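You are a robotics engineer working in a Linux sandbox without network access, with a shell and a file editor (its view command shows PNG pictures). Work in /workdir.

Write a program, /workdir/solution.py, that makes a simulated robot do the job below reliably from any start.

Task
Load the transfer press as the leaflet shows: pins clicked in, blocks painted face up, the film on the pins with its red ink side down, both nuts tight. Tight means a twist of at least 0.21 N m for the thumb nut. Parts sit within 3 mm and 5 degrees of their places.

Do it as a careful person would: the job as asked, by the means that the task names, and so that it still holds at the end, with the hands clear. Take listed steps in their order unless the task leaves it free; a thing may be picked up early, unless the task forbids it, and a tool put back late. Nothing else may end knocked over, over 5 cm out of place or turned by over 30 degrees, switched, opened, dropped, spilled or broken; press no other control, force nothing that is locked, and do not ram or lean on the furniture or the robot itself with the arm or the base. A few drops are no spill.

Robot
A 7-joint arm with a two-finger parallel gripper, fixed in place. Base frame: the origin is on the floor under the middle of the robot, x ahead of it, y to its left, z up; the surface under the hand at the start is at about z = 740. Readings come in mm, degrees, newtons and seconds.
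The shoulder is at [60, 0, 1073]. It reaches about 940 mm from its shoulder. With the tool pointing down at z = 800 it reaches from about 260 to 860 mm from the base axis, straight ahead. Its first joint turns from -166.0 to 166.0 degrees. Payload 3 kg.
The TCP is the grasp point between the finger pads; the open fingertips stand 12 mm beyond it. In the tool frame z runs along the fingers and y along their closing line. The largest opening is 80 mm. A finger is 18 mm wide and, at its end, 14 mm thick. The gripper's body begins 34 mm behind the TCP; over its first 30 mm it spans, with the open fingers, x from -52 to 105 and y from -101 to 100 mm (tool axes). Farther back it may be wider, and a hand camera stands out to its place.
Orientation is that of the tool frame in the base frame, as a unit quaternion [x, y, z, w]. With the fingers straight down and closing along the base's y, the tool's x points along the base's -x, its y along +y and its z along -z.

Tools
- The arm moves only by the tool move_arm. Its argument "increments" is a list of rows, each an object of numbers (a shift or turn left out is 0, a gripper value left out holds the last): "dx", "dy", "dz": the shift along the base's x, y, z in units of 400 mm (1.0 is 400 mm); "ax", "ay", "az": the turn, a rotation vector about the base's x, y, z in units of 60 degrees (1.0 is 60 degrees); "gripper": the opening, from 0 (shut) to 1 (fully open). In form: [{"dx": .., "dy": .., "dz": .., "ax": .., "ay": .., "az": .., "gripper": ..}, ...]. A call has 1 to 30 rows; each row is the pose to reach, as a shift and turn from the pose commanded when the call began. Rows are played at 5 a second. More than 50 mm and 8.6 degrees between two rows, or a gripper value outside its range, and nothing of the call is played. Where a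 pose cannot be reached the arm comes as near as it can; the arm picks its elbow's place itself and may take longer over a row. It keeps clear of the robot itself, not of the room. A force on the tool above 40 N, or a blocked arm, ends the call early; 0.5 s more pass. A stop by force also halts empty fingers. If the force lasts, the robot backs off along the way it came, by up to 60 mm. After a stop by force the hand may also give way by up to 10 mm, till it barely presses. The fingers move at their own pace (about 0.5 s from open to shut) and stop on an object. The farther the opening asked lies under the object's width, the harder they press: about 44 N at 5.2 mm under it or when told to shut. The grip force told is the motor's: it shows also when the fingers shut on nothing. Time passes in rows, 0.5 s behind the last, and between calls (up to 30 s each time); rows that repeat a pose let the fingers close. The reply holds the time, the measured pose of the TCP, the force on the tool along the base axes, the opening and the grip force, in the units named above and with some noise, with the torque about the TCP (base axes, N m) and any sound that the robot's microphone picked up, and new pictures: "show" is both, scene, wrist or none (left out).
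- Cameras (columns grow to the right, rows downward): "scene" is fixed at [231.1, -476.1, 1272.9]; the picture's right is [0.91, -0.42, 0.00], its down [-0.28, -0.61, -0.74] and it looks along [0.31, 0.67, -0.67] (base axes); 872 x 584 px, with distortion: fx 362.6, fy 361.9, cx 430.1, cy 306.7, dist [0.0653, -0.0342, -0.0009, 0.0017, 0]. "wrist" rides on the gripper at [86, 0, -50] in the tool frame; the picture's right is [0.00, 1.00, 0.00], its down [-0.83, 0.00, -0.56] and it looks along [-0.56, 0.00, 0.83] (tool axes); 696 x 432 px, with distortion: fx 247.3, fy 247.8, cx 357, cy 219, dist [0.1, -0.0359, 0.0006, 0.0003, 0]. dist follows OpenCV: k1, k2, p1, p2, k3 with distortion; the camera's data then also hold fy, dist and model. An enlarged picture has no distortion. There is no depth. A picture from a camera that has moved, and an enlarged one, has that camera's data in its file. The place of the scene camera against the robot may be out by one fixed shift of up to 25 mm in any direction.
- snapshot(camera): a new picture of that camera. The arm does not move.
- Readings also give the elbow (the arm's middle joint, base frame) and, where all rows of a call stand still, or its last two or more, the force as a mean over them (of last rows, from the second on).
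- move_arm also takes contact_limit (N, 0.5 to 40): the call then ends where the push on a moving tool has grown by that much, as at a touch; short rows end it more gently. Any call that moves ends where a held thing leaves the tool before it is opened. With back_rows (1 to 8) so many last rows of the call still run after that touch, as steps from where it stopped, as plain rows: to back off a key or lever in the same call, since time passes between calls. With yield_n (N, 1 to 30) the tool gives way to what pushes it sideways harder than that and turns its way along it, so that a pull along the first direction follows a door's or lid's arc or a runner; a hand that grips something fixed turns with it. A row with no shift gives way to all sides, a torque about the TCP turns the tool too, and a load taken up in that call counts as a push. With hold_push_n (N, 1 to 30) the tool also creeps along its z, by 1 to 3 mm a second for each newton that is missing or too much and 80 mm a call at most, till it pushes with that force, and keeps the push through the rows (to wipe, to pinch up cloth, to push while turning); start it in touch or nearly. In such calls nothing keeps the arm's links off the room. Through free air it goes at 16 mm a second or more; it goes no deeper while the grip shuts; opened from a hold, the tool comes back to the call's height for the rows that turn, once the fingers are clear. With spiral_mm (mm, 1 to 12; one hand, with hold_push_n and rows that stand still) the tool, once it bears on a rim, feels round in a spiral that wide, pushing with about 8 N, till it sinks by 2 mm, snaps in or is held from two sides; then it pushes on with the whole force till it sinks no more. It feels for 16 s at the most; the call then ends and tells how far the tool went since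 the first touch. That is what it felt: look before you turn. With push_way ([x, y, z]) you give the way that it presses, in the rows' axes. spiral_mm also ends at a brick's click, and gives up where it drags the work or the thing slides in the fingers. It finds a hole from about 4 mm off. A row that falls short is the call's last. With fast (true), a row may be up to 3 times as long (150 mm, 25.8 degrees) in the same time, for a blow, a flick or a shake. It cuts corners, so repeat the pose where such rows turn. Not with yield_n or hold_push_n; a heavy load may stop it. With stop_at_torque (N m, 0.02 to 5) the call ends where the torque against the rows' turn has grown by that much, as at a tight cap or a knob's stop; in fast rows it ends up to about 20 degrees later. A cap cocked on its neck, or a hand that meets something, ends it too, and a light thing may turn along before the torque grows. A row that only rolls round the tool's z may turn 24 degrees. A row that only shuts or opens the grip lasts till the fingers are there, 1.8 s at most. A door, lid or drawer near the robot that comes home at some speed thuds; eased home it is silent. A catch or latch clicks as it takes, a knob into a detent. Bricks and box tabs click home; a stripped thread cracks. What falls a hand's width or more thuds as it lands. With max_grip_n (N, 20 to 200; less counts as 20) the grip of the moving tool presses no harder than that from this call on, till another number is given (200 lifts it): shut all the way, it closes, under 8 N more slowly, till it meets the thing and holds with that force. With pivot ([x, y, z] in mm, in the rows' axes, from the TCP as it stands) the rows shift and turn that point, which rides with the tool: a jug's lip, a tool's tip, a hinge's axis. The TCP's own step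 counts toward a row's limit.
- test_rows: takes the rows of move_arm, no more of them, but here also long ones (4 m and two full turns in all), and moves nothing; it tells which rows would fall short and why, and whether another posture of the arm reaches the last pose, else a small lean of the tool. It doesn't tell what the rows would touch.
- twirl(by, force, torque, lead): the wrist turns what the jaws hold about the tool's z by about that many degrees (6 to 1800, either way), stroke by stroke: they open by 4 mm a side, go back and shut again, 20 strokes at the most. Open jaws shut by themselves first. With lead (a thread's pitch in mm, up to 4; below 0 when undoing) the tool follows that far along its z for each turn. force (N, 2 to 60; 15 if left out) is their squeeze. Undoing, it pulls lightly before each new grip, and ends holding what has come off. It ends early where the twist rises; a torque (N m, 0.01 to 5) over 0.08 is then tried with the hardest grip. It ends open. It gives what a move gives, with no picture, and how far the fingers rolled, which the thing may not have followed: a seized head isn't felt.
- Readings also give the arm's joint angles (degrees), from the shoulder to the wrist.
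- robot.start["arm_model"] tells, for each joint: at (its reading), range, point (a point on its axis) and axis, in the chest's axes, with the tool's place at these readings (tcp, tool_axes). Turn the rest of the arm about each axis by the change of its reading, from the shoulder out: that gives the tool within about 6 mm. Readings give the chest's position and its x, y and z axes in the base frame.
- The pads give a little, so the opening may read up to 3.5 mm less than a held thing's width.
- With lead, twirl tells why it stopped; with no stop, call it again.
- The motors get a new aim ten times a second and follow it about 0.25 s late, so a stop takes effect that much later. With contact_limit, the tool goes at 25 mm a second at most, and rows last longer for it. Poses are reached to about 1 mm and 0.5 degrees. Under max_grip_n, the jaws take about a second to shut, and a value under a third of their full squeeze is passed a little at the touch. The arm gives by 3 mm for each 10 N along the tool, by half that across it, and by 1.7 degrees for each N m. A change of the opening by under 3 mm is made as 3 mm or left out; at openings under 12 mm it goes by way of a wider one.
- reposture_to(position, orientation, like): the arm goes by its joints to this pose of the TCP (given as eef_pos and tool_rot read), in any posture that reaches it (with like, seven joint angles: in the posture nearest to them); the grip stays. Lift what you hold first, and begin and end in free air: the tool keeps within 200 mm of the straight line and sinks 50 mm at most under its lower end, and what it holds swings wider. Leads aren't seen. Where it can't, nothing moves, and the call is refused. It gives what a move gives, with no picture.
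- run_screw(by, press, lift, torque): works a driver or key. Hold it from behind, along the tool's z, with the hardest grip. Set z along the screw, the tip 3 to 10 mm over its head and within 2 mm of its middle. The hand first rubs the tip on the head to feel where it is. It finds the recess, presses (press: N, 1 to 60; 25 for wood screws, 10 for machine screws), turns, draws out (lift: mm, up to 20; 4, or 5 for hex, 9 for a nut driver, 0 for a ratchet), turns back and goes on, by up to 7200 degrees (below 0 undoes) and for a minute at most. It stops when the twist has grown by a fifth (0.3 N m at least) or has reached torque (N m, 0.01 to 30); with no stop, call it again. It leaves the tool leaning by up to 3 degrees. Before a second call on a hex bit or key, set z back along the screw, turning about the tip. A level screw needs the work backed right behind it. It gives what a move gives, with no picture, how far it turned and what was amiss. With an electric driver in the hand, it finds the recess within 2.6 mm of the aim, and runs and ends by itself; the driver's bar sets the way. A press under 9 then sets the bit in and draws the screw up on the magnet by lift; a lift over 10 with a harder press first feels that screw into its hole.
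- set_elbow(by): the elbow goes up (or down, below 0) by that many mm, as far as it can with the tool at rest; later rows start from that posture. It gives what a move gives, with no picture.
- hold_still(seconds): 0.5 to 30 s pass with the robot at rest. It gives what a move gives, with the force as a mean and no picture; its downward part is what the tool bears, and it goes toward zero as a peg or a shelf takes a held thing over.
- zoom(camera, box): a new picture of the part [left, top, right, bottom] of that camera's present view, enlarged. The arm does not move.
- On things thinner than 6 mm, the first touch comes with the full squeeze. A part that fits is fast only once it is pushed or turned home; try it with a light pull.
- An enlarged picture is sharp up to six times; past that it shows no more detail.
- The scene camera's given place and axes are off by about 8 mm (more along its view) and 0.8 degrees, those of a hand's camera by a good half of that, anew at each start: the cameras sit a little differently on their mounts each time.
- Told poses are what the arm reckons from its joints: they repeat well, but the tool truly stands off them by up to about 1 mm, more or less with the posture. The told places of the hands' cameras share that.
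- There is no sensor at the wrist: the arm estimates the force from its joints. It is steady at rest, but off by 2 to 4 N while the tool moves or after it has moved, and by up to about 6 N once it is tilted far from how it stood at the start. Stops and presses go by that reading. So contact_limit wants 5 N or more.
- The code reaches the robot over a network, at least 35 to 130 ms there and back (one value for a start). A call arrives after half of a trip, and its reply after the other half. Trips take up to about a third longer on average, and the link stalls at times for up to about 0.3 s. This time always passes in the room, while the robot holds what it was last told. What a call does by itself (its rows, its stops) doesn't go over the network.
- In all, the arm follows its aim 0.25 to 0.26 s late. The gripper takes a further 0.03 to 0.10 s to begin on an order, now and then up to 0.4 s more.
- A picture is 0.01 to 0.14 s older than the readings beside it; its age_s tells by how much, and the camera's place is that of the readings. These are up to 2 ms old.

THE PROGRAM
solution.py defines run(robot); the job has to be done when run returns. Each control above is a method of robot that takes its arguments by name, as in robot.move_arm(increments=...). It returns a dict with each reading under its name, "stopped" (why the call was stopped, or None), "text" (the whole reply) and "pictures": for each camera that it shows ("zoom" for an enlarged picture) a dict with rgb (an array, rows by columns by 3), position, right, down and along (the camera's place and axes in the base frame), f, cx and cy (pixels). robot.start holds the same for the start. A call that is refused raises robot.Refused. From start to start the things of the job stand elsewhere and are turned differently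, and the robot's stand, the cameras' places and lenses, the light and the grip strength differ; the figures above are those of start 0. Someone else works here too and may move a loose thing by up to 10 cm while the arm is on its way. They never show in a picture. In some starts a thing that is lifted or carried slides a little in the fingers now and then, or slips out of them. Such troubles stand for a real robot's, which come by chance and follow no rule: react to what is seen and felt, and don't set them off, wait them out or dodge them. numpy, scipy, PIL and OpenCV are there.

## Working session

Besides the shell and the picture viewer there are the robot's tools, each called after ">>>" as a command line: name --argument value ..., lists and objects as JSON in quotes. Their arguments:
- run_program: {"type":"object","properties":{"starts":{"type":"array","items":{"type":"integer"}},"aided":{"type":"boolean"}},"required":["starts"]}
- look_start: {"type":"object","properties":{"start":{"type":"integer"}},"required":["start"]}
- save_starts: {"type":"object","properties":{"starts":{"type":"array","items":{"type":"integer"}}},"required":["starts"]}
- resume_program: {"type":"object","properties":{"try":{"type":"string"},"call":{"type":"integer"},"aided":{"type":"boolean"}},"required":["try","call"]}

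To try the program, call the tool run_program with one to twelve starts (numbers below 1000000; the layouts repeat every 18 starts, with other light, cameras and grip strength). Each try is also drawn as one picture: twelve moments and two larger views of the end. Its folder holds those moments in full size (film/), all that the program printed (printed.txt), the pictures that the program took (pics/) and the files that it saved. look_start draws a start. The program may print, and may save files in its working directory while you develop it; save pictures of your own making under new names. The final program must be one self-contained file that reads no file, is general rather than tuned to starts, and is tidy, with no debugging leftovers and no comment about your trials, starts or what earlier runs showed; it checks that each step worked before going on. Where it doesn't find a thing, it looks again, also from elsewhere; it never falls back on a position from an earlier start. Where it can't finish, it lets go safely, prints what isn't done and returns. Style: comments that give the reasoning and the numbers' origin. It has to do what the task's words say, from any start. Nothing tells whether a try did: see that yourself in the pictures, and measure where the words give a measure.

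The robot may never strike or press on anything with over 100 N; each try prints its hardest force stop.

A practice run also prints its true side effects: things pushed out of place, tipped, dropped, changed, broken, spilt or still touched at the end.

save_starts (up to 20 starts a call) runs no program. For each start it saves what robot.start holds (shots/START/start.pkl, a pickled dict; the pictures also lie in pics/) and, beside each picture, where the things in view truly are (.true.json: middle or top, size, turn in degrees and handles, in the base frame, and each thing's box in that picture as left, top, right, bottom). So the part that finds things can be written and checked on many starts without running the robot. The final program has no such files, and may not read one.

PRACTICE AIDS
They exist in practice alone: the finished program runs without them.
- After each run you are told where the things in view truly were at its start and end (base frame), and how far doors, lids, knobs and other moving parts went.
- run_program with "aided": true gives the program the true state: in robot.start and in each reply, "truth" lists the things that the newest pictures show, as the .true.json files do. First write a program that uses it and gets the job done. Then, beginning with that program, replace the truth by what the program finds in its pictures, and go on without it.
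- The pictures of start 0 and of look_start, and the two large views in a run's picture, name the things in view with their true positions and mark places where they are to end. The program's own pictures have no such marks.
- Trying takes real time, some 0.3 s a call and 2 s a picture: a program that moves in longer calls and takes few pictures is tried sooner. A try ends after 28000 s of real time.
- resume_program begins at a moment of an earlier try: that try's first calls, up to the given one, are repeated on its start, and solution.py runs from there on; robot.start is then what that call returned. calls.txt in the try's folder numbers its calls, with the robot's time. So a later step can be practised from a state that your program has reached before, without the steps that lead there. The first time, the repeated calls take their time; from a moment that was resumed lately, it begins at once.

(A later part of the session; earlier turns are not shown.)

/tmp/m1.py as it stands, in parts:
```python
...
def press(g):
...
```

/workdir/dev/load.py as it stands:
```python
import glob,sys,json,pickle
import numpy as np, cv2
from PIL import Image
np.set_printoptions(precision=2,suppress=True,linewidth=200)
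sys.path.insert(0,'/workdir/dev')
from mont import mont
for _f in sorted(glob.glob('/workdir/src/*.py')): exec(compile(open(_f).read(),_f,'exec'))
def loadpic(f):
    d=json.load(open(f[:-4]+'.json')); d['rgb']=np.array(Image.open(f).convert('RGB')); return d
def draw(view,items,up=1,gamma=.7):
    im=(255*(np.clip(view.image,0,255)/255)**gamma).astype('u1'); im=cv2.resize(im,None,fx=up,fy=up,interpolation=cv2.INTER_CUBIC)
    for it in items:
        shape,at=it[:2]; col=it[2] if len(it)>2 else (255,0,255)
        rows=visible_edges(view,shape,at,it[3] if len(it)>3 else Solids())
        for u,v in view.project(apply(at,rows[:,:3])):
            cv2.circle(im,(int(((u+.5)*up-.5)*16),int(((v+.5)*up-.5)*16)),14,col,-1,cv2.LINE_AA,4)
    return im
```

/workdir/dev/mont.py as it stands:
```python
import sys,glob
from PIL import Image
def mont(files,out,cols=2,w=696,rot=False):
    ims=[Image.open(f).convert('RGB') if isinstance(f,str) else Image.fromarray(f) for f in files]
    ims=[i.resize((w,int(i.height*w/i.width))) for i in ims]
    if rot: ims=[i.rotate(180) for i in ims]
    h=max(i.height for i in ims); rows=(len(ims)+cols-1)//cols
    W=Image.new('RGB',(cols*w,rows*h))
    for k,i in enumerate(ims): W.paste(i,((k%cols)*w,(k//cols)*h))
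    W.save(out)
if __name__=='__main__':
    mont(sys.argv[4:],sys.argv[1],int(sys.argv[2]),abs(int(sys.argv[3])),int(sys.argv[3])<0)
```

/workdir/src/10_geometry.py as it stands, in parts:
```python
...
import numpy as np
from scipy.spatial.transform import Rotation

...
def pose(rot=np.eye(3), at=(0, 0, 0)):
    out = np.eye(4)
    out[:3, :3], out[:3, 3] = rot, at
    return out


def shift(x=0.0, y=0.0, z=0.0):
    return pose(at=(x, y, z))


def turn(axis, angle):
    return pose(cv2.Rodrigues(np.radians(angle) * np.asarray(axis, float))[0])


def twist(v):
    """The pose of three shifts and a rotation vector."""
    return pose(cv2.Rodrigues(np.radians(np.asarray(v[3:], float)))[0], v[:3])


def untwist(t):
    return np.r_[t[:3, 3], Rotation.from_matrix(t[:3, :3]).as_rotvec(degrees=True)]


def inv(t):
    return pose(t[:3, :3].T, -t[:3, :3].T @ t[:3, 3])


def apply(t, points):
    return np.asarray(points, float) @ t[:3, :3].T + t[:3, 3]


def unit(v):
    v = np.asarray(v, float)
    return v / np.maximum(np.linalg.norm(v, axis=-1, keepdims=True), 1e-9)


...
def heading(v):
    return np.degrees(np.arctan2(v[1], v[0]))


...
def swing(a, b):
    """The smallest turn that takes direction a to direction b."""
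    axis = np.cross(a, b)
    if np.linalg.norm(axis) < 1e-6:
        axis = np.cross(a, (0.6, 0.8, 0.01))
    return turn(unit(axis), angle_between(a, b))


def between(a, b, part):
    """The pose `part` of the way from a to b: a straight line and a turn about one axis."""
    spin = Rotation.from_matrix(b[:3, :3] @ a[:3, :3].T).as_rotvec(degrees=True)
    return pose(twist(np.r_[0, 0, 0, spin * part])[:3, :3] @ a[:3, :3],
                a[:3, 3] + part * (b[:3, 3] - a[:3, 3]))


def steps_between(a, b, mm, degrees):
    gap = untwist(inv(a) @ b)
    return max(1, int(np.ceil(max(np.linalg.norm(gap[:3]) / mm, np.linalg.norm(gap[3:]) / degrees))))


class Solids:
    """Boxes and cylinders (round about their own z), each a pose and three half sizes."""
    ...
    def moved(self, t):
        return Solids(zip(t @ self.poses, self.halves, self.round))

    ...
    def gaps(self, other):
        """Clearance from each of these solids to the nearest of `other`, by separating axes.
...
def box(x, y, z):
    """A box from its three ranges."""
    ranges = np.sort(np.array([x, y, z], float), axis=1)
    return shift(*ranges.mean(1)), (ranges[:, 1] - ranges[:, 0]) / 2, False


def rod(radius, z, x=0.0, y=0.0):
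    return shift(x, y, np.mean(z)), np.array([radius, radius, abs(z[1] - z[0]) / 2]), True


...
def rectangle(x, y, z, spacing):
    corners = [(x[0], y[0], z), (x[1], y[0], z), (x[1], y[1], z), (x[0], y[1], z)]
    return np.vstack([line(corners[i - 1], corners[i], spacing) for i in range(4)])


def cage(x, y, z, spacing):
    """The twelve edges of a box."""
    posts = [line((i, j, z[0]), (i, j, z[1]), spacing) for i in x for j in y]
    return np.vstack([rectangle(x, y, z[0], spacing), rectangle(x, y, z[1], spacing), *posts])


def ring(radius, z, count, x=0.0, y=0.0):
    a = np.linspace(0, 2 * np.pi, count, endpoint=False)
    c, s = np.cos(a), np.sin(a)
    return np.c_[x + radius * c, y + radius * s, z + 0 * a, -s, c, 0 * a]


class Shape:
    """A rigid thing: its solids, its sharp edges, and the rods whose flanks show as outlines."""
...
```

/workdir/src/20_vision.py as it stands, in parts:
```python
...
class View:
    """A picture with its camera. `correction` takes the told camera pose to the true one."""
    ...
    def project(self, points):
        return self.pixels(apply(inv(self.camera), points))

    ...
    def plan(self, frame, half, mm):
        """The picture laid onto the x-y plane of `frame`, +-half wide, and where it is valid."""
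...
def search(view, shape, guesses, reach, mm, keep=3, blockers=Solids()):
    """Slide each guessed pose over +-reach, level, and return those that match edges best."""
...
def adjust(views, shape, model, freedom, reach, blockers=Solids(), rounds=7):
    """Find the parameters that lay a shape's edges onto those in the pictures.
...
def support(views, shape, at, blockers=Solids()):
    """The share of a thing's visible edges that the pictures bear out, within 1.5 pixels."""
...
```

View /tmp/a.png

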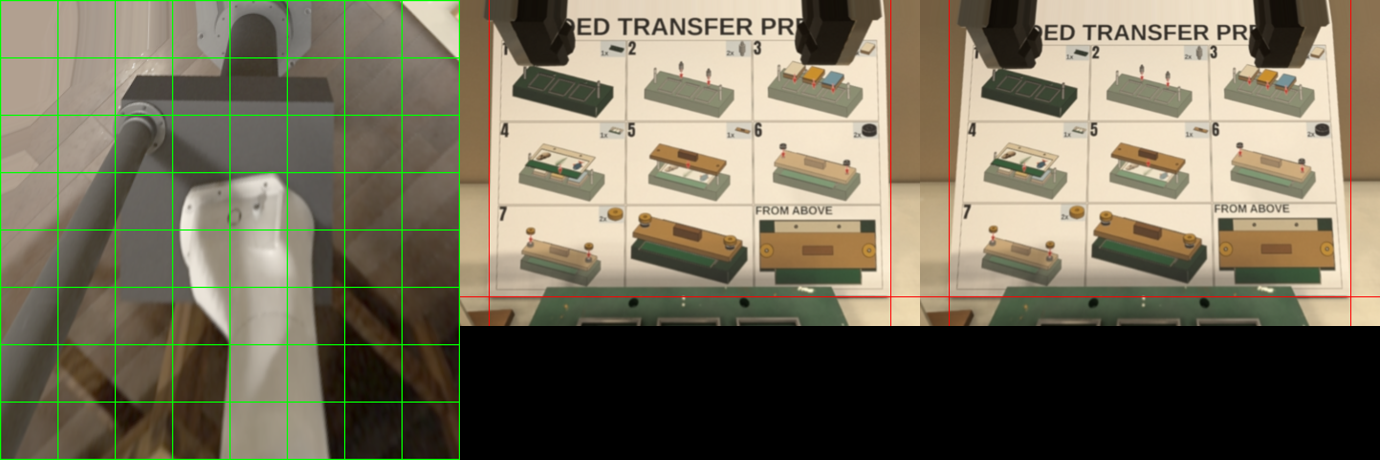

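```bash
cd /workdir; cat > src/30_models.py <<'EOF'


# ---------------------------------------------------------------------------------------------
# The things of the job, as measured in enlarged pictures. The press frame has its origin on the
# bench under the middle of the press, x along it to the right, y towards the leaflet, z up.
# ---------------------------------------------------------------------------------------------

BENCH_Z = 740.0
BED = 40.0                                   # top of the press
POCKET_X = {"white": -66.0, "yellow": 0.0, "blue": 66.0}     # the order in the leaflet's step 3
POCKET_Y = -11.0
PIN_HOLES = [(-50.0, 44.0), (50.0, 44.0)]
STUDS = [(-119.0, -11.0), (119.0, -11.0)]
STUD_TOP = 98.5


def make_press():
    solids = [box((-135, 135), (-59, 59), (0, BED))]
    edges = [rectangle((-135, 135), (-59, 59), BED, 5)]
    for x in POCKET_X.values():
        outer_x, outer_y = (x - 26.2, x + 26.2), (POCKET_Y - 38.7, POCKET_Y + 38.7)
        # The rim's outer top edge, and the foot of the chamfer inside it.
        edges += [rectangle(outer_x, outer_y, 46.2, 4),
                  rectangle((x - 23.3, x + 23.3), (POCKET_Y - 35.9, POCKET_Y + 35.9), 44.3, 4)]
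        for s in (-1, 1):
            solids += [box((x + s * 24.5, x + s * 26.2), outer_y, (BED, 46.2)),
                       box(outer_x, (POCKET_Y + s * 37, POCKET_Y + s * 38.7), (BED, 46.2))]
    edges += [ring(4.3, BED, 20, *hole) for hole in PIN_HOLES]
    edges += [ring(2.95, STUD_TOP, 16, *stud) for stud in STUDS]
    solids += [rod(3.95, (BED, STUD_TOP - 1.5), *stud) for stud in STUDS]
    return Shape(solids, edges, [rod(3.9, (46, STUD_TOP - 3), *stud) for stud in STUDS], 2.5)


PRESS = make_press()

# The leaflet leans back at 58 degrees right behind the press; the wall is behind that.
ROOM = Solids([(shift(0, 72, 4) @ turn(X, 58) @ shift(0, 155, -20), (212, 157, 20), False),
               box((-210, 210), (72, 266), (0, 5)),
               box((-400, 1500), (-215, 330), (-40, 0)),
               box((-1500, 1500), (330, 400), (-700, 1500))])

# A pin's z runs from the thick peg to the thin one; its origin is the middle of the body.
PIN = Shape([rod(7, (-9, 9)), rod(4, (-20, -9)), rod(3, (9, 19))],
            [ring(7, -9, 28), ring(7, 9, 28), ring(2.9, -20, 14), ring(2, 19, 12)],
            [rod(7, (-9, 9)), rod(4, (-18, -9)), rod(3, (9, 17))], 0.8)
# Collar, nut, block and platen have their origin in the middle of their height.
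COLLAR = Shape([rod(12, (-5, 5))], [ring(r, z, n) for z in (-5, 5) for r, n in ((12, 48), (4.5, 24))],
               [rod(12, (-5, 5))])
NUT = Shape([rod(15.7, (-4, 8)), rod(9, (-8, -4))],
            [ring(15.7, 8, 56), ring(15.7, -4, 56), ring(9, -8, 28), ring(4.2, 8, 24), ring(4.2, -8, 24)],
            [rod(15.7, (-4, 8))])
BLOCK = Shape([box((-22.5, 22.5), (-35, 35), (-9, 9))], [cage((-22.5, 22.5), (-35, 35), (-9, 9), 2.5)])
PLATEN = Shape([box((-134, 134), (-41, 41), (-21, -3)), box((-35, 35), (-10, 10), (-3, 21))],
               [cage((-134, 134), (-41, 41), (-21, -3), 5), rectangle((-35, 35), (-10, 10), 21, 4),
                ring(5, -3, 24, -119), ring(5, -3, 24, 119)])
BOARD = Shape([box((-80, 80), (-60, 60), (-8, 8))], [rectangle((-80, 80), (-60, 60), 8, 4)])
HOLDER = Shape([box((-106, 106), (-35, 35), (-16, -6)), box((-106, 106), (-7, 7), (-6, 16))],
               [rectangle((-106, 106), (-35, 35), -6, 4), rectangle((-106, 106), (-7, 7), 16, 4)])
# The film lies in its x-y plane with the holes towards +y and the red side towards -z.
FILM = Shape([box((-100, 100), (-73, 73), (-1, 1))], [cage((-100, 100), (-73, 73), (-1, 1), 4)])


# ---------------------------------------------------------------------------------------------
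# The hand, in the tool frame (outlined from the fixed camera), and its camera.
# ---------------------------------------------------------------------------------------------

MOUNT = pose(np.array([[0, -0.8267, -0.5626], [1, 0, 0], [0, -0.5626, 0.8267]]), (86.2, 0, -50.7))
MOUNT[:3, :3] = Rotation.from_matrix(MOUNT[:3, :3]).as_matrix()
DOWN = pose(np.diag([-1.0, 1, -1]))          # fingers down, the camera on the side of -x
TIP = 12.0                                   # how far the fingertips stand beyond the TCP
PALM = Solids([box((-22, 22), (-103, 103), (-60, -35)), box((-30, 30), (-104, 104), (-132, -60)),
               box((-52, -30), (-18, 18), (-87, -47)),
               (MOUNT @ shift(0, 0, -13), (15, 13, 13), False), box((30, 85), (-6, 6), (-103, -68)),
               rod(46, (-215, -112)), box((-42, 42), (-92, 0), (-160, -118))])


def fingers(opening):
    """Each finger is a pad 14 mm thick and a shank that stands out to 26 mm."""
    inner = opening / 2
    return Solids(part for s in (-1, 1) for part in (
        box((-9, 9), (s * inner, s * (inner + 14)), (-10, TIP)),
        box((-10, 10), (s * (inner + 4), s * (inner + 20)), (-20, -10)),
        box((-11, 11), (s * (inner + 8), s * (inner + 27)), (-37, -20))))
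EOF
cat > src/40_arm.py <<'EOF'


# ---------------------------------------------------------------------------------------------
# The arm.
# ---------------------------------------------------------------------------------------------

class Trouble(Exception):
    """A step did not go as it should; it may be tried again."""


class Kinematics:
    """The arm's joints, for telling beforehand what it reaches and where its wrist will be."""

    # The robot's own column and the plate that it stands on (base frame).
    BODY = Solids([rod(95, (BENCH_Z, 1130), 60), box((-190, 180), (-130, 225), (690, BENCH_Z))])

    def __init__(self, start):
        model = start["arm_model"]
        chest = np.array(start["chest position"])
        self.at, self.range = np.array(model["at"]), np.array(model["range"])
        self.points, self.axes = np.array(model["point"]) + chest, unit(model["axis"])
        self.tool = pose(np.array(model["tool_axes"]).T, model["tcp"] + chest)

    def forward(self, joints):
        """The tool's pose, and a point on each joint's axis with that axis."""
        t, points, axes = np.eye(4), np.empty((7, 3)), np.empty((7, 3))
        for i, change in enumerate(np.radians(joints - self.at)):
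            points[i], axes[i] = t[:3, :3] @ self.points[i] + t[:3, 3], t[:3, :3] @ self.axes[i]
            rot = cv2.Rodrigues(change * self.axes[i])[0]
            t = t @ pose(rot, self.points[i] - rot @ self.points[i])
        return t @ self.tool, points, axes

    def solve(self, target, joints):
        """Damped least squares from the given joints, 6 degrees inside the limits; or None."""
        low, high = self.range[:, 0] + 6, self.range[:, 1] - 6
        joints = np.clip(joints, low, high)
        for k in range(40):
            tool, points, axes = self.forward(joints)
            # 300 mm weigh as much as one radian.
            miss = np.r_[(target[:3, 3] - tool[:3, 3]) / 300,
                         Rotation.from_matrix(target[:3, :3] @ tool[:3, :3].T).as_rotvec()]
            if np.abs(miss).max() < 2e-3 and k > 2:
                return joints
            slopes = np.vstack([np.cross(axes, tool[:3, 3] - points).T / 300, axes.T])
            miss *= min(1, 0.5 / np.linalg.norm(miss))
            # The spare freedom keeps the elbow up and the joints off their limits.
            wish = np.clip(low + 20 - joints, 0, None) - np.clip(joints - high + 20, 0, None)
            wish[2] -= 0.5 * joints[2]
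            wish = np.radians(wish) * 0.3 * (k < 20)
            for _ in range(2):
                move = wish + slopes.T @ np.linalg.solve(slopes @ slopes.T + 1e-3 * np.eye(6), miss - slopes @ wish)
                stuck = ((joints <= low) & (move < 0)) | ((joints >= high) & (move > 0))
                if not stuck.any():
                    break
                slopes, wish = slopes * ~stuck, wish * ~stuck
            joints = np.clip(joints + np.degrees(move), low, high)
        return None

    def natural(self, target):
        """Joints for a pose in the plain elbow-up posture, with the wrist rolled to suit; or None."""
        wrist = target[:3, 3] - 210 * target[:3, 2]
        swivel = heading(wrist - self.points[0])
        roll = swivel - heading((swing(target[:3, 2], -Z) @ target)[:3, 0]) + 180
        middle = self.range[6].mean()
        roll = (roll - middle + 180) % 360 - 180 + middle
        return self.solve(target, np.array([swivel, 15, 0, 110, 0, 55, roll]))

    def links(self, joints):
        """The wrist's housing and the forearm."""
        _, points, axes = self.forward(joints)
        forearm = unit(points[3] - points[4])
        return Solids([(shift(*points[4]) @ swing(Z, axes[5]), (55, 55, 85), True),
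                       (shift(*points[4] + 190 * forearm) @ swing(Z, forearm), (75, 75, 150), True)])

    def ease(self, joints):
        """Degrees from the nearest joint limit."""
        return min((joints - self.range[:, 0]).min(), (self.range[:, 1] - joints).min())


class Arm:
    """Moves and pictures. Rows are laid out from the measured pose, so errors never add up."""

    def __init__(self, robot):
        self.robot = robot
        self.kinematics = Kinematics(robot.start)
        self.correction = np.eye(4)
        self.note(robot.start)

    def note(self, reply):
        self.tool = pose(Rotation.from_quat(reply["tool_rot"]).as_matrix(), reply["eef_pos"])
        self.joints = np.array(reply["joint angles"])
        self.width, self.force = reply["width"], np.array(reply["force"])
        return reply

    def rows(self, poses, opening=None):
        rows = []
        for t in poses:
            spin = Rotation.from_matrix(t[:3, :3] @ self.tool[:3, :3].T).as_rotvec(degrees=True)
            values = np.r_[(t[:3, 3] - self.tool[:3, 3]) / 400, spin / 60]
            rows.append(dict(zip(("dx", "dy", "dz", "ax", "ay", "az"), values.tolist())))
            if opening is not None:
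                rows[-1]["gripper"] = float(np.clip(opening / 80, 0, 1))
        return rows

    def follow(self, waypoints, mm=40, degrees=7.5, opening=None, **options):
        """Go through the waypoints in rows of at most that size. Returns the last reply."""
        poses, last = [], self.tool
        for waypoint in waypoints:
            count = steps_between(last, waypoint, mm, degrees)
            poses += [between(last, waypoint, (i + 1) / count) for i in range(count)]
            last = waypoint
        while poses:
            # A call holds 30 rows, and its turn has to stay under half a circle.
            count = min(30, int(170 / degrees))
            poses[:1] = [between(self.tool, poses[0], k / n) for n in [steps_between(self.tool, poses[0], 48, 8.3)]
                         for k in range(1, n + 1)]
            part, poses = poses[:count], poses[count:]
            reply = self.note(self.robot.move_arm(increments=self.rows(part, opening), **options))
            if reply["stopped"]:
                break
        return reply

    def go(self, waypoints, **options):
        """A move through free air: any stop, or falling short, is trouble."""
        reply = self.follow(waypoints, **options)
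        miss = untwist(inv(self.tool) @ waypoints[-1])
        if reply["stopped"] or np.linalg.norm(miss[:3]) > 8 or np.linalg.norm(miss[3:]) > 3:
            raise Trouble(f"a move ended early ({reply['stopped'] or 'out of reach'})")

    def settle(self, target):
        """Come to a pose more exactly than the 1 mm and 0.5 degrees of a single move."""
        for _ in range(4):
            miss = untwist(inv(self.tool) @ target)
            if np.linalg.norm(miss[:3]) < 0.3 and np.linalg.norm(miss[3:]) < 0.15:
                break
            self.go([target, target], mm=15, degrees=4)

    def grip(self, opening, **options):
        return self.note(self.robot.move_arm(increments=self.rows([self.tool] * 2, opening), **options))

    def view(self, picture):
        tool = View(picture).told @ inv(MOUNT)
        view = View(picture, self.correction, (fingers(self.width + 1) + fingers(self.width - 1)).moved(tool))
        view.tool = tool
        return view

    def snapshot(self):
        return self.view(self.robot.snapshot(camera="wrist")["pictures"]["wrist"])

    def zoom(self, points):
        """An enlarged picture that takes in the given points, as far as the camera sees them."""
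        lens = View(self.robot.start["pictures"]["wrist"])
        lens.camera = self.tool @ MOUNT @ self.correction
        uv = np.clip(lens.project(points), 0, lens.size)
        # Pictures are sharp up to six times.
        half = np.maximum((uv.max(0) - uv.min(0)) / 2, lens.size / 12)
        middle = np.clip((uv.max(0) + uv.min(0)) / 2, half, lens.size - half)
        reply = self.robot.zoom(camera="wrist", box=[int(v) for v in (*middle - half, *middle + half)])
        return self.view(reply["pictures"]["zoom"])
EOF
cat > src/50_bench.py <<'EOF'


# ---------------------------------------------------------------------------------------------
# Finding the press, which gives the frame for everything else.
# ---------------------------------------------------------------------------------------------

def patch(at, x, y=None, z=0.0):
    """Points round the rim of a rectangle +-x, +-y in the frame `at`."""
    y = x if y is None else y
    return apply(at, [(i * x, j * y, z) for i in (-1, 0, 1) for j in (-1, 0, 1)])


def blobs(mask, least):
    """The middles (column, row) of a mask's patches of at least so many pixels, largest first."""
    _, _, stats, middles = cv2.connectedComponentsWithStats(mask.astype(np.uint8))
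    order = 1 + np.argsort(-stats[1:, cv2.CC_STAT_AREA])
    return [middles[i] for i in order if stats[i, cv2.CC_STAT_AREA] >= least]


def spot_press(view):
    """The press's rough pose from one wide picture, with its support; the best green patch wins."""
    frame, mm = shift(400, 0, BENCH_Z + BED), 4
    image, valid = view.plan(frame, (700, 1000), mm)
    red, green, blue = np.moveaxis(image + 8, 2, 0)
    # The press is the only green thing on the bench, but the leaflet has pictures of it.
    share = cv2.blur((valid & (green > 1.02 * red) & (green > 1.02 * blue)).astype(np.float32), (25, 25))
    best = (np.eye(4), 0.0)
    for _ in range(6):
        _, most, _, (u, v) = cv2.minMaxLoc(share)
        if most < 0.3:
            break
        cv2.circle(share, (u, v), 22, 0, -1)
        place = frame @ shift(u * mm - 700, v * mm - 1000, -BED)
        # Its front faces the robot, give or take a quarter turn.
        facing = heading(place[:3, 3]) - 90
        guesses = [place @ turn(Z, facing + a) for a in range(-90, 90, 3)]
        for guess in search(view, PRESS, guesses, 100, 2.0, keep=2):
            best = max(best, fit([view], PRESS, guess, (5, 5, 5, 0, 0, 2), 3), key=lambda f: f[1])
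    return best


def calibrate(views, press, correction):
    """Fit the press's pose and the camera's seat on the hand to several pictures at once."""
    def model(x):
        return press @ twist(x[:6]), [view.told @ correction @ twist(x[6:]) for view in views]

    # The camera's told place is off by some 5 mm and 0.5 degrees.
    x, _ = adjust(views, PRESS, model, (5, 5, 5, 0.1, 0.1, 1, 5, 5, 5, 0.5, 0.5, 0.5), 1.0)
    return press @ twist(x[:6]), correction @ twist(x[6:])


def sight_press(view, press, reach):
    """The press's pose as this one picture has it, with its support."""
    guesses = search(view, PRESS, [press @ turn(Z, a) @ shift(z=z) for a in (-1, -0.5, 0, 0.5, 1)
                                   for z in (-6, -3, 0, 3, 6)], reach, 0.7)
    return max((fit([view], PRESS, g, (5, 5, 5, 0.5, 0.5, 1), 1.5) for g in guesses), key=lambda f: f[1])


def seat_from_sightings(views, sightings, press):
    """A first seat of the camera: the one that brings the single sightings together."""
    corners = patch(np.eye(4), 100, 40, BED)

    def misses(x):
        return np.concatenate([(apply(view.told @ twist(x[6:]) @ inv(view.camera) @ seen, corners)
                                - apply(press @ twist(x[:6]), corners)).ravel() for view, seen in zip(views, sightings)]
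                              + [x / (10, 10, 10, 0.1, 0.1, 5, 5, 5, 5, 0.5, 0.5, 0.5)])

    x = least_squares(misses, np.zeros(12), loss="soft_l1").x
    return press @ twist(x[:6]), twist(x[6:])
EOF
sed -i 's/^from scipy.spatial.transform import Rotation/from scipy.optimize import least_squares\nfrom scipy.spatial.transform import Rotation/' src/10_geometry.py
cat > /tmp/m3.py <<'EOF'
exec(open('/workdir/dev/load.py').read())
import time
for f in ['runs/006_start%d/pics/003_wrist.png'%s for s in(1,2,14)]+[f'shots/{s}/pics/000_{c}.png' for s in range(18) for c in('wrist','scene')]:
    t=time.time(); at,sc=spot_press(View(loadpic(f))); print(f,at[:3,3].round(),round(heading(at[:3,0]),1),round(sc,2),round(time.time()-t,1))
EOF
python3 /tmp/m3.py
```

```text
runs/006_start1/pics/003_wrist.png [328. 590. 744.] 0.1 0.87 1.2
runs/006_start2/pics/003_wrist.png [675. 218. 739.] -45.0 0.9 1.3
runs/006_start14/pics/003_wrist.png [323. 738. 744.] 0.3 0.79 1.3
shots/0/pics/000_wrist.png [571. 261. 743.] -44.7 0.81 1.3
shots/0/pics/000_scene.png [577. 266. 741.] -43.0 0.78 1.3
shots/1/pics/000_wrist.png [323. 580. 745.] -0.2 0.89 1.2
shots/1/pics/000_scene.png [323. 595. 747.] -0.6 0.91 1.2
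shots/2/pics/000_wrist.png [673. 220. 738.] -45.1 0.81 1.3
shots/2/pics/000_scene.png [683. 229. 737.] -44.9 0.91 1.0
shots/3/pics/000_wrist.png [607. 221. 738.] -45.2 0.67 1.3
shots/3/pics/000_scene.png [611. 197. 739.] -44.9 0.79 1.3
shots/4/pics/000_wrist.png [713. 259. 740.] -45.5 0.85 1.3
shots/4/pics/000_scene.png [749. 257. 741.] -45.4 0.67 1.3
shots/5/pics/000_wrist.png [605. 215. 736.] -44.9 0.88 1.3
shots/5/pics/000_scene.png [602. 238. 741.] -45.6 0.7 1.4
shots/6/pics/000_wrist.png [674. 290. 742.] -44.3 0.88 1.2
shots/6/pics/000_scene.png [670. 281. 738.] -45.1 0.93 1.2
shots/7/pics/000_wrist.png [581. 469. 742.] -45.5 0.79 1.4
shots/7/pics/000_scene.png [563. 468. 740.] -45.0 0.86 1.2
shots/8/pics/000_wrist.png [325. 536. 743.] -0.6 0.76 1.4
shots/8/pics/000_scene.png [307. 539. 750.] 1.2 0.77 1.2
shots/9/pics/000_wrist.png [424. 471. 742.] -45.6 0.84 1.4
shots/9/pics/000_scene.png [413. 448. 746.] -44.9 0.96 1.0
shots/10/pics/000_wrist.png [607. 290. 734.] -44.9 0.83 1.3
shots/10/pics/000_scene.png [612. 300. 741.] -45.1 0.8 1.3
shots/11/pics/000_wrist.png [573. 196. 742.] -45.0 0.65 1.4
shots/11/pics/000_scene.png [589. 174. 741.] -44.0 0.86 1.3
shots/12/pics/000_wrist.png [575. 180. 741.] -45.1 0.56 1.4
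shots/12/pics/000_scene.png [545. 188. 739.] -46.0 0.89 0.6
shots/13/pics/000_wrist.png [322. 634. 740.] -0.4 0.65 1.3
shots/13/pics/000_scene.png [335. 652. 744.] 0.3 0.9 1.2
shots/14/pics/000_wrist.png [320. 733. 745.] 0.5 0.89 1.3
shots/14/pics/000_scene.png [322. 740. 742.] -1.0 0.66 1.3
shots/15/pics/000_wrist.png [572. 325. 739.] -43.5 0.85 1.3
shots/15/pics/000_scene.png [552. 351. 737.] -44.9 0.88 1.3
shots/16/pics/000_wrist.png [422. 464. 739.] -44.6 0.89 1.4
shots/16/pics/000_scene.png [415. 463. 741.] -45.0 0.76 1.3
shots/17/pics/000_wrist.png [535. 222. 747.] -44.9 0.91 1.3
shots/17/pics/000_scene.png [522. 212. 740.] -45.3 0.88 1.3
```

```bash
cd /workdir; cat > src/60_cell.py <<'EOF'


# ---------------------------------------------------------------------------------------------
# The robot at the bench: what stands where, and getting about without touching it.
# ---------------------------------------------------------------------------------------------

def hand_down(yaw, lean=0.0, roll=0.0):
    """A tool pose whose camera looks along `yaw`. Leaning lowers the camera's side."""
    return turn(Z, yaw) @ turn(Y, lean) @ turn(X, roll) @ DOWN


class Cell:
    def __init__(self, robot):
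        self.robot, self.arm = robot, Arm(robot)
        self.press = None
        self.things = {}                     # name: (shape, pose)
        self.held = None                     # (shape, pose in the tool frame)

    def obstacles(self, without=()):
        solids = (PRESS.solids + ROOM).moved(self.press)
        for name, (shape, at) in self.things.items():
            if name not in without:
                solids += shape.solids.moved(at)
        return solids

    def posture(self, tool, obstacles, joints=None):
        """Joints for a tool pose at which wrist and forearm touch nothing; or None."""
        kinematics = self.arm.kinematics
        joints = kinematics.natural(tool) if joints is None else kinematics.solve(tool, joints)
        if joints is None or (kinematics.links(joints).gaps(obstacles + kinematics.BODY).min() < 5
                              or PALM.moved(tool).gaps(kinematics.BODY).min() < 20):
            return None
        return joints

    def travel(self, target, opening=None):
        """Go to a pose over the lowest way that is clear, so that nothing has far to fall."""
        arm, obstacles = self.arm, self.obstacles()
        body = PALM + fingers(arm.width) + fingers(arm.width if opening is None else opening)
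        if self.held:
            body += self.held[0].solids.moved(self.held[1])
        goal = self.posture(target, obstacles)
        if goal is None:
            raise Trouble("a pose is out of reach")
        # The hand turns as it would if all joints ran evenly, which is the way that they allow.
        count = max(steps_between(arm.tool, target, 30, 7), int(np.abs(goal - arm.joints).max() / 8))
        parts = np.arange(1, count + 1) / count
        turns = [arm.kinematics.forward(arm.joints + p * (goal - arm.joints))[0] for p in parts[:-1]] + [target]
        wanted = min(15, *(body.moved(t).gaps(obstacles).min() - 1 for t in (arm.tool, target)))
        start, end = arm.tool[:3, 3], target[:3, 3]
        for height in [None, *np.arange(max(start[2], end[2]), 1200, 20)]:
            a, b = (start, end) if height is None else (np.r_[start[:2], height], np.r_[end[:2], height])
            way = [pose(t[:3, :3], a + p * (b - a)) for t, p in zip(turns, parts)]
            way = [pose(arm.tool[:3, :3], a), *way, target]
            if self.way_is_clear(way, body, obstacles, wanted):
                return arm.go(way[1 if height is None else 0:] + [target], opening=opening)
        # No straight way: rise, and let the joints find one.
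        height = max(start[2], end[2], 1100)
        arm.go([pose(arm.tool[:3, :3], np.r_[start[:2], height])], opening=opening)
        self.reposture(pose(target[:3, :3], np.r_[end[:2], height]), goal)
        return arm.go([target, target])

    def way_is_clear(self, way, body, obstacles, wanted):
        poses = [between(a, b, (i + 1) / n) for a, b in zip([self.arm.tool] + way, way)
                 for n in [steps_between(a, b, 20, 8)] for i in range(n)]
        if any(body.moved(t).gaps(obstacles).min() < wanted for t in poses):
            return False
        joints = self.arm.joints
        for t in poses[::2]:
            joints = self.posture(t, obstacles, joints)
            if joints is None:
                return False
        return True

    def reposture(self, target, like):
        try:
            self.arm.note(self.robot.reposture_to(
                position=target[:3, 3].tolist(), like=like.tolist(),
                orientation=Rotation.from_matrix(target[:3, :3]).as_quat().tolist()))
        except self.robot.Refused as refusal:
            raise Trouble(f"the arm cannot change its posture ({refusal})")

    def lookout(self, point, height, yaw, slant=0.0, spread=180):
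        """A reachable pose whose camera is `height` over a point and sees it `slant` off plumb.

        The camera looks along `yaw` if it can, else as near to that as it can."""
        obstacles = self.obstacles()
        hand = PALM + fingers(80)
        for rise, off in sorted(itertools.product((0, 40, 80, 140), range(-spread, spread + 1, 20)),
                                key=lambda c: c[0] + abs(c[1])):
            ahead = turn(Z, yaw + off)[:3, 0]
            eye = point + (height + rise) * (Z - np.tan(np.radians(slant)) * ahead)
            # At a lean of 34 degrees the point is in the picture's middle; less spares the reach.
            tool = hand_down(yaw + off, 20 - slant)
            tool[:3, 3] = eye - tool[:3, :3] @ MOUNT[:3, 3]
            if hand.moved(tool).gaps(obstacles).min() > 20 and self.posture(tool, obstacles) is not None:
                return tool
        raise Trouble("there is no place to look from")

    def look(self, at, half, height, yaw, slant=0.0):
        """An enlarged picture of the patch +-half round the pose `at`."""
        self.travel(self.lookout(at[:3, 3], height, yaw, slant))
        self.arm.go([self.arm.tool] * 2)
        return self.arm.zoom(patch(at, *half))

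    @property
    def facing(self):
        return heading(self.press[:3, 1])

    def find_press(self):
        arm, start = self.arm, self.robot.start["pictures"]
        self.press, score = spot_press(arm.view(start["wrist"]))
        if score < 0.7:
            self.press, score = max((self.press, score), spot_press(View(start["scene"])), key=lambda f: f[1])
        # Failing that, look round from high above everything.
        for yaw in (45, 0, 90, -45, -90):
            if score > 0.6:
                break
            arm.go([shift(z=1150 - arm.tool[2, 3]) @ arm.tool])
            above = turn(Z, yaw) @ shift(480, 0, 1150) @ DOWN
            self.reposture(above, arm.kinematics.natural(above))
            self.press, score = spot_press(arm.snapshot())
        if score <= 0.6:
            raise Trouble("the press is nowhere in sight")
        self.press[2, 3] = BENCH_Z
        # Until the bench has been looked over, all beside the press counts as tall as the film.
        self.things["unseen"] = (Shape([box((-420, -130), (-220, 200), (0, 160))]), self.press)
        views, sightings = [], []
        for yaw, slant in ((0, 0), (70, 20), (0, 35), (-70, 20), (-140, 0)):
            view = self.look(self.press @ shift(z=BED + 15), (150, 75), 250, self.facing + yaw, slant)
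            seen, score = sight_press(view, self.press, 15 if views else 60)
            if score > 0.6:
                if not views:
                    self.press = pose(turn(Z, heading(seen[:3, 0]))[:3, :3], (*seen[:2, 3], BENCH_Z))
                views.append(view)
                sightings.append(seen)
        if len(views) < 3:
            raise Trouble("the press could not be made out from close by")
        self.press, arm.correction = calibrate(views, *seat_from_sightings(views, sightings, self.press))
        dbg("calibrated", untwist(self.press), untwist(arm.correction), [support([v], PRESS, self.press) for v in views])
        dbg("  per view", np.array([untwist(inv(self.press @ shift(z=BED)) @ fit([v], PRESS, self.press, (1, 1, 1, .1, .1, .1), .5)[0] @ shift(z=BED))[:3] for v in views]).ravel())
EOF
cat > dev/dbg.py <<'EOF'

import pickle as _pk, time as _time
np.set_printoptions(precision=2,suppress=True,linewidth=200)
def dbg(*a):
    print(*[np.round(x,2) if isinstance(x,(float,np.floating,list)) and not (isinstance(x,list) and x and isinstance(x[0],str)) else x for x in a])
EOF
cat > dev/build.sh <<'EOF'
#!/bin/bash
# build.sh [main.py]: development build with debug output
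cd /workdir; cat src/*.py dev/dbg.py $@ > solution.py; python3 -m py_compile solution.py && rm -rf __pycache__
EOF
chmod +x dev/build.sh
cat > dev/main_collect.py <<'EOF'
def run(robot):
    t0=_time.time()
    c=Cell(robot); c.find_press(); out=[]
    raw=robot.zoom; 
    for (x,y,hx,hy) in [(-270,-115,145,110),(-285,125,130,105),(-20,-135,160,90),(270,-95,160,130),(300,110,130,120)]:
        for yaw,slant in((0,0),(70,20)):
            try:
                v=c.look(c.press@shift(x,y,8),(hx,hy),330,c.facing+yaw,slant); out.append(((x,y,hx,hy),yaw)); 
            except Trouble as e: print(x,y,e)
            dbg(x,y,yaw,heading(-c.arm.tool[:3,0])-c.facing,c.arm.joints)
    c.arm.zoom(patch(c.press@shift(135,72,4)@turn(X,58)@shift(0,230,0),60,40))
    c.look(c.press@shift(135,72,4)@turn(X,58)@shift(0,230,0),(60,40),200,c.facing,40)
    _pk.dump(dict(press=c.press,corr=c.arm.correction,zones=out),open('log.pkl','wb'))
    print(_time.time()-t0)
EOF
dev/build.sh dev/main_collect.py
```

```text
(no output)
```

>>> run_program --starts '[14]'

```text
start 14: the program crashed; ended at 64 s after 37 calls; force stops 0; side effects: none; picture: runs/007_start14/film.png
truly, at the start (base frame, mm): white painting block middle [338.0, 600.0, 749.0], turned 6.0 degrees; yellow painting block middle [480.0, 604.0, 749.0], turned -161.0 degrees; blue painting block middle [217.0, 559.0, 749.0], turned -170.0 degrees; pressure collar middle [200.0, 640.0, 745.0], turned 145.0 degrees; pressure collar middle [130.0, 557.0, 745.0], turned -30.0 degrees; mounted film middle [48.0, 753.0, 823.0], turned 0.0 degrees; press platen middle [616.0, 682.0, 761.0], turned 77.0 degrees; register pin middle [-68.0, 666.0, 747.0], turned 101.0 degrees; thumb nut middle [299.0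, 583.0, 748.0], turned -72.0 degrees; register pin middle [85.0, 535.0, 747.0], turned 135.0 degrees; thumb nut middle [39.0, 664.0, 764.0], turned -118.0 degrees
truly, at the end (base frame, mm): white painting block middle [338.0, 600.0, 749.0], turned 6.0 degrees; yellow painting block middle [480.0, 604.0, 749.0], turned -161.0 degrees; blue painting block middle [217.0, 559.0, 749.0], turned -170.0 degrees; pressure collar middle [200.0, 640.0, 745.0], turned 145.0 degrees; pressure collar middle [130.0, 557.0, 745.0], turned -30.0 degrees; mounted film middle [48.0, 753.0, 823.0], turned 0.0 degrees; press platen middle [616.0, 682.0, 761.0], turned 77.0 degrees; register pin middle [-68.0, 666.0, 747.0], turned 101.0 degrees; thumb nut middle [299.0, 583.0, 748.0], turned -72.0 degrees; register pin middle [85.0, 535.0, 747.0], turned 135.0 degrees; thumb nut middle [39.0, 664.0, 764.0], turned -118.0 degrees; brown mailer left inner wall middle [724.0, 667.0, 741.0], turned to -0.0 degrees (shut 90.0, open 0.0); transfer press middle [320.0, 734.0, 789.0], turned 0.0 degrees; brown mailer left wall top middle [755.0, 667.0, 741.0], turned to -0.0 degrees (shut 90.0, open 0.0); leaflet middle [320.0, 902.0, 873.0], turned 0.0 degrees; brown mailer left outer wall middle [788.0, 667.0, 741.0], turned to -0.0 degrees (shut 90.0, open 0.0)
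truly, parts that move: brown mailer left inner wall turns from 90 (shut) to 0 (open) degrees: -0 at the start, -0 to -0 on the way, -0 at the end; brown mailer left wall top turns from 90 (shut) to 0 (open) degrees: -0 at the start, -0 to -0 on the way, -0 at the end; brown mailer left outer wall turns from 90 (shut) to 0 (open) degrees: -0 at the start, -0 to -0 on the way, -0 at the end
calibrated [320.78 734.01 740.16   0.    -0.05  -0.15] [ 1.7  -0.92  5.02  0.3  -0.02  0.23] [0.86 0.81 0.9  0.81 0.89]
  per view [-0.04  0.03 -0.06 -0.01 -0.09  0.09  0.05  0.03 -0.02 -0.07 -0.    0.12 -0.    0.03 -0.11]
-270 -115 0 -0.0 [82.9 45.1 13.2 59.8 -7.9 96.2  4.8]
-270 -115 70 69.76 [ 66.   13.5  23.4 109.   -6.3  58.4 -67.6]
-285 125 0 -119.98 [ 83.7  63.6   0.5  32.   18.3  76.6 110.9]
-285 125 there is no place to look from
-285 125 70 -119.98 [ 83.7  63.6   0.5  32.   18.3  76.6 110.9]
-20 -135 0 0.11 [ 68.9  51.2   6.   48.4 -10.2 100.  -16.5]
-20 -135 70 70.12 [ 50.7  19.9  16.4  99.2  -6.4  61.7 -90.7]
270 -95 0 79.79 [  53.8   49.8    7.7   56.2  -26.3   68.8 -102.8]
270 -95 there is no place to look from
270 -95 70 79.79 [  53.8   49.8    7.7   56.2  -26.3   68.8 -102.8]
300 110 there is no place to look from
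300 110 0 79.79 [  53.8   49.8    7.7   56.2  -26.3   68.8 -102.8]
300 110 there is no place to look from
300 110 70 79.79 [  53.8   49.8    7.7   56.2  -26.3   68.8 -102.8]
Traceback (most recent call last):
  File "solution.py", line 892, in run
    c.look(c.press@shift(135,72,4)@turn(X,58)@shift(0,230,0),(60,40),200,c.facing,40)
    ~~~~~~^^^^^^^^^^^^^^^^^^^^^^^^^^^^^^^^^^^^^^^^^^^^^^^^^^^^^^^^^^^^^^^^^^^^^^^^^^^
  File "solution.py", line 836, in look
    self.travel(self.lookout(at[:3, 3], height, yaw, slant))
                ~~~~~~~~~~~~^^^^^^^^^^^^^^^^^^^^^^^^^^^^^^^
  File "solution.py", line 832, in lookout
    raise Trouble("there is no place to look from")
<run_path>.Trouble: there is no place to look from
```

```bash
cd /workdir; python3 - <<'EOF'
s=open('src/60_cell.py').read()
a=s.index('    def lookout'); b=s.index('    def look(')
s=s[:a]+'''    def lookout(self, point, away, yaw, slant=0.0):
        """A reachable pose whose camera is `away` from a point and sees it `slant` off plumb.

        The camera looks along `yaw` if it can, else as near to that as it can."""
        obstacles = self.obstacles()
        hand = PALM + fingers(80)
        choices = itertools.product((0, 40, 80, 140), range(-180, 180, 20), (0, 15, 30, 45))
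        for back, off, more in sorted(choices, key=lambda c: c[0] + abs(c[1]) / 2 + 3 * c[2]):
            # At a lean of 34 degrees the camera looks straight down; less spares the reach.
            tool = hand_down(yaw + off, 20 - slant - more)
            eye = point + (away + back) * (turn(Z, yaw + off) @ turn(Y, -slant - more))[:3, 2]
            tool[:3, 3] = eye - tool[:3, :3] @ MOUNT[:3, 3]
            if (slant + more <= 50 and self.arm.kinematics.may_reach(tool)
                    and hand.moved(tool).gaps(obstacles).min() > 20 and self.posture(tool, obstacles) is not None):
                return tool
        raise Trouble("there is no place to look from")

'''+s[b:]
s=s.replace('def look(self, at, half, height, yaw','def look(self, at, half, away, yaw').replace('at[:3, 3], height, yaw','at[:3, 3], away, yaw').replace('(150, 75), 250,','(150, 75), 270,')
open('src/60_cell.py','w').write(s)
s=open('src/40_arm.py').read()
s=s.replace('''    def natural(self, target):
        """Joints for a pose in the plain elbow-up posture, with the wrist rolled to suit; or None."""
''','''    def may_reach(self, target):
        """A quick test: the last joint's housing, 210 mm behind the TCP, is within 800 mm."""
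        return np.linalg.norm(target[:3, 3] - 210 * target[:3, 2] - self.points[0]) < 800

    def natural(self, target):
        """Joints for a pose in the plain elbow-up posture, with the wrist rolled to suit; or None."""
        if not self.may_reach(target):
            return None
''')
open('src/40_arm.py','w').write(s)
s=open('dev/dbg.py').read()
s=s.replace("    print(*[","    with open('dbg.txt','a') as f: print(file=f,*[")
open('dev/dbg.py','w').write(s)
s=open('dev/main_collect.py').read()
s=s.replace("    c.arm.zoom(patch(c.press@shift(135,72,4)@turn(X,58)@shift(0,230,0),60,40))\n","").replace("(60,40),200,c.facing,40","(60,40),300,c.facing,45")
open('dev/main_collect.py','w').write(s)
EOF
dev/build.sh dev/main_collect.py
```

```text
(no output)
```

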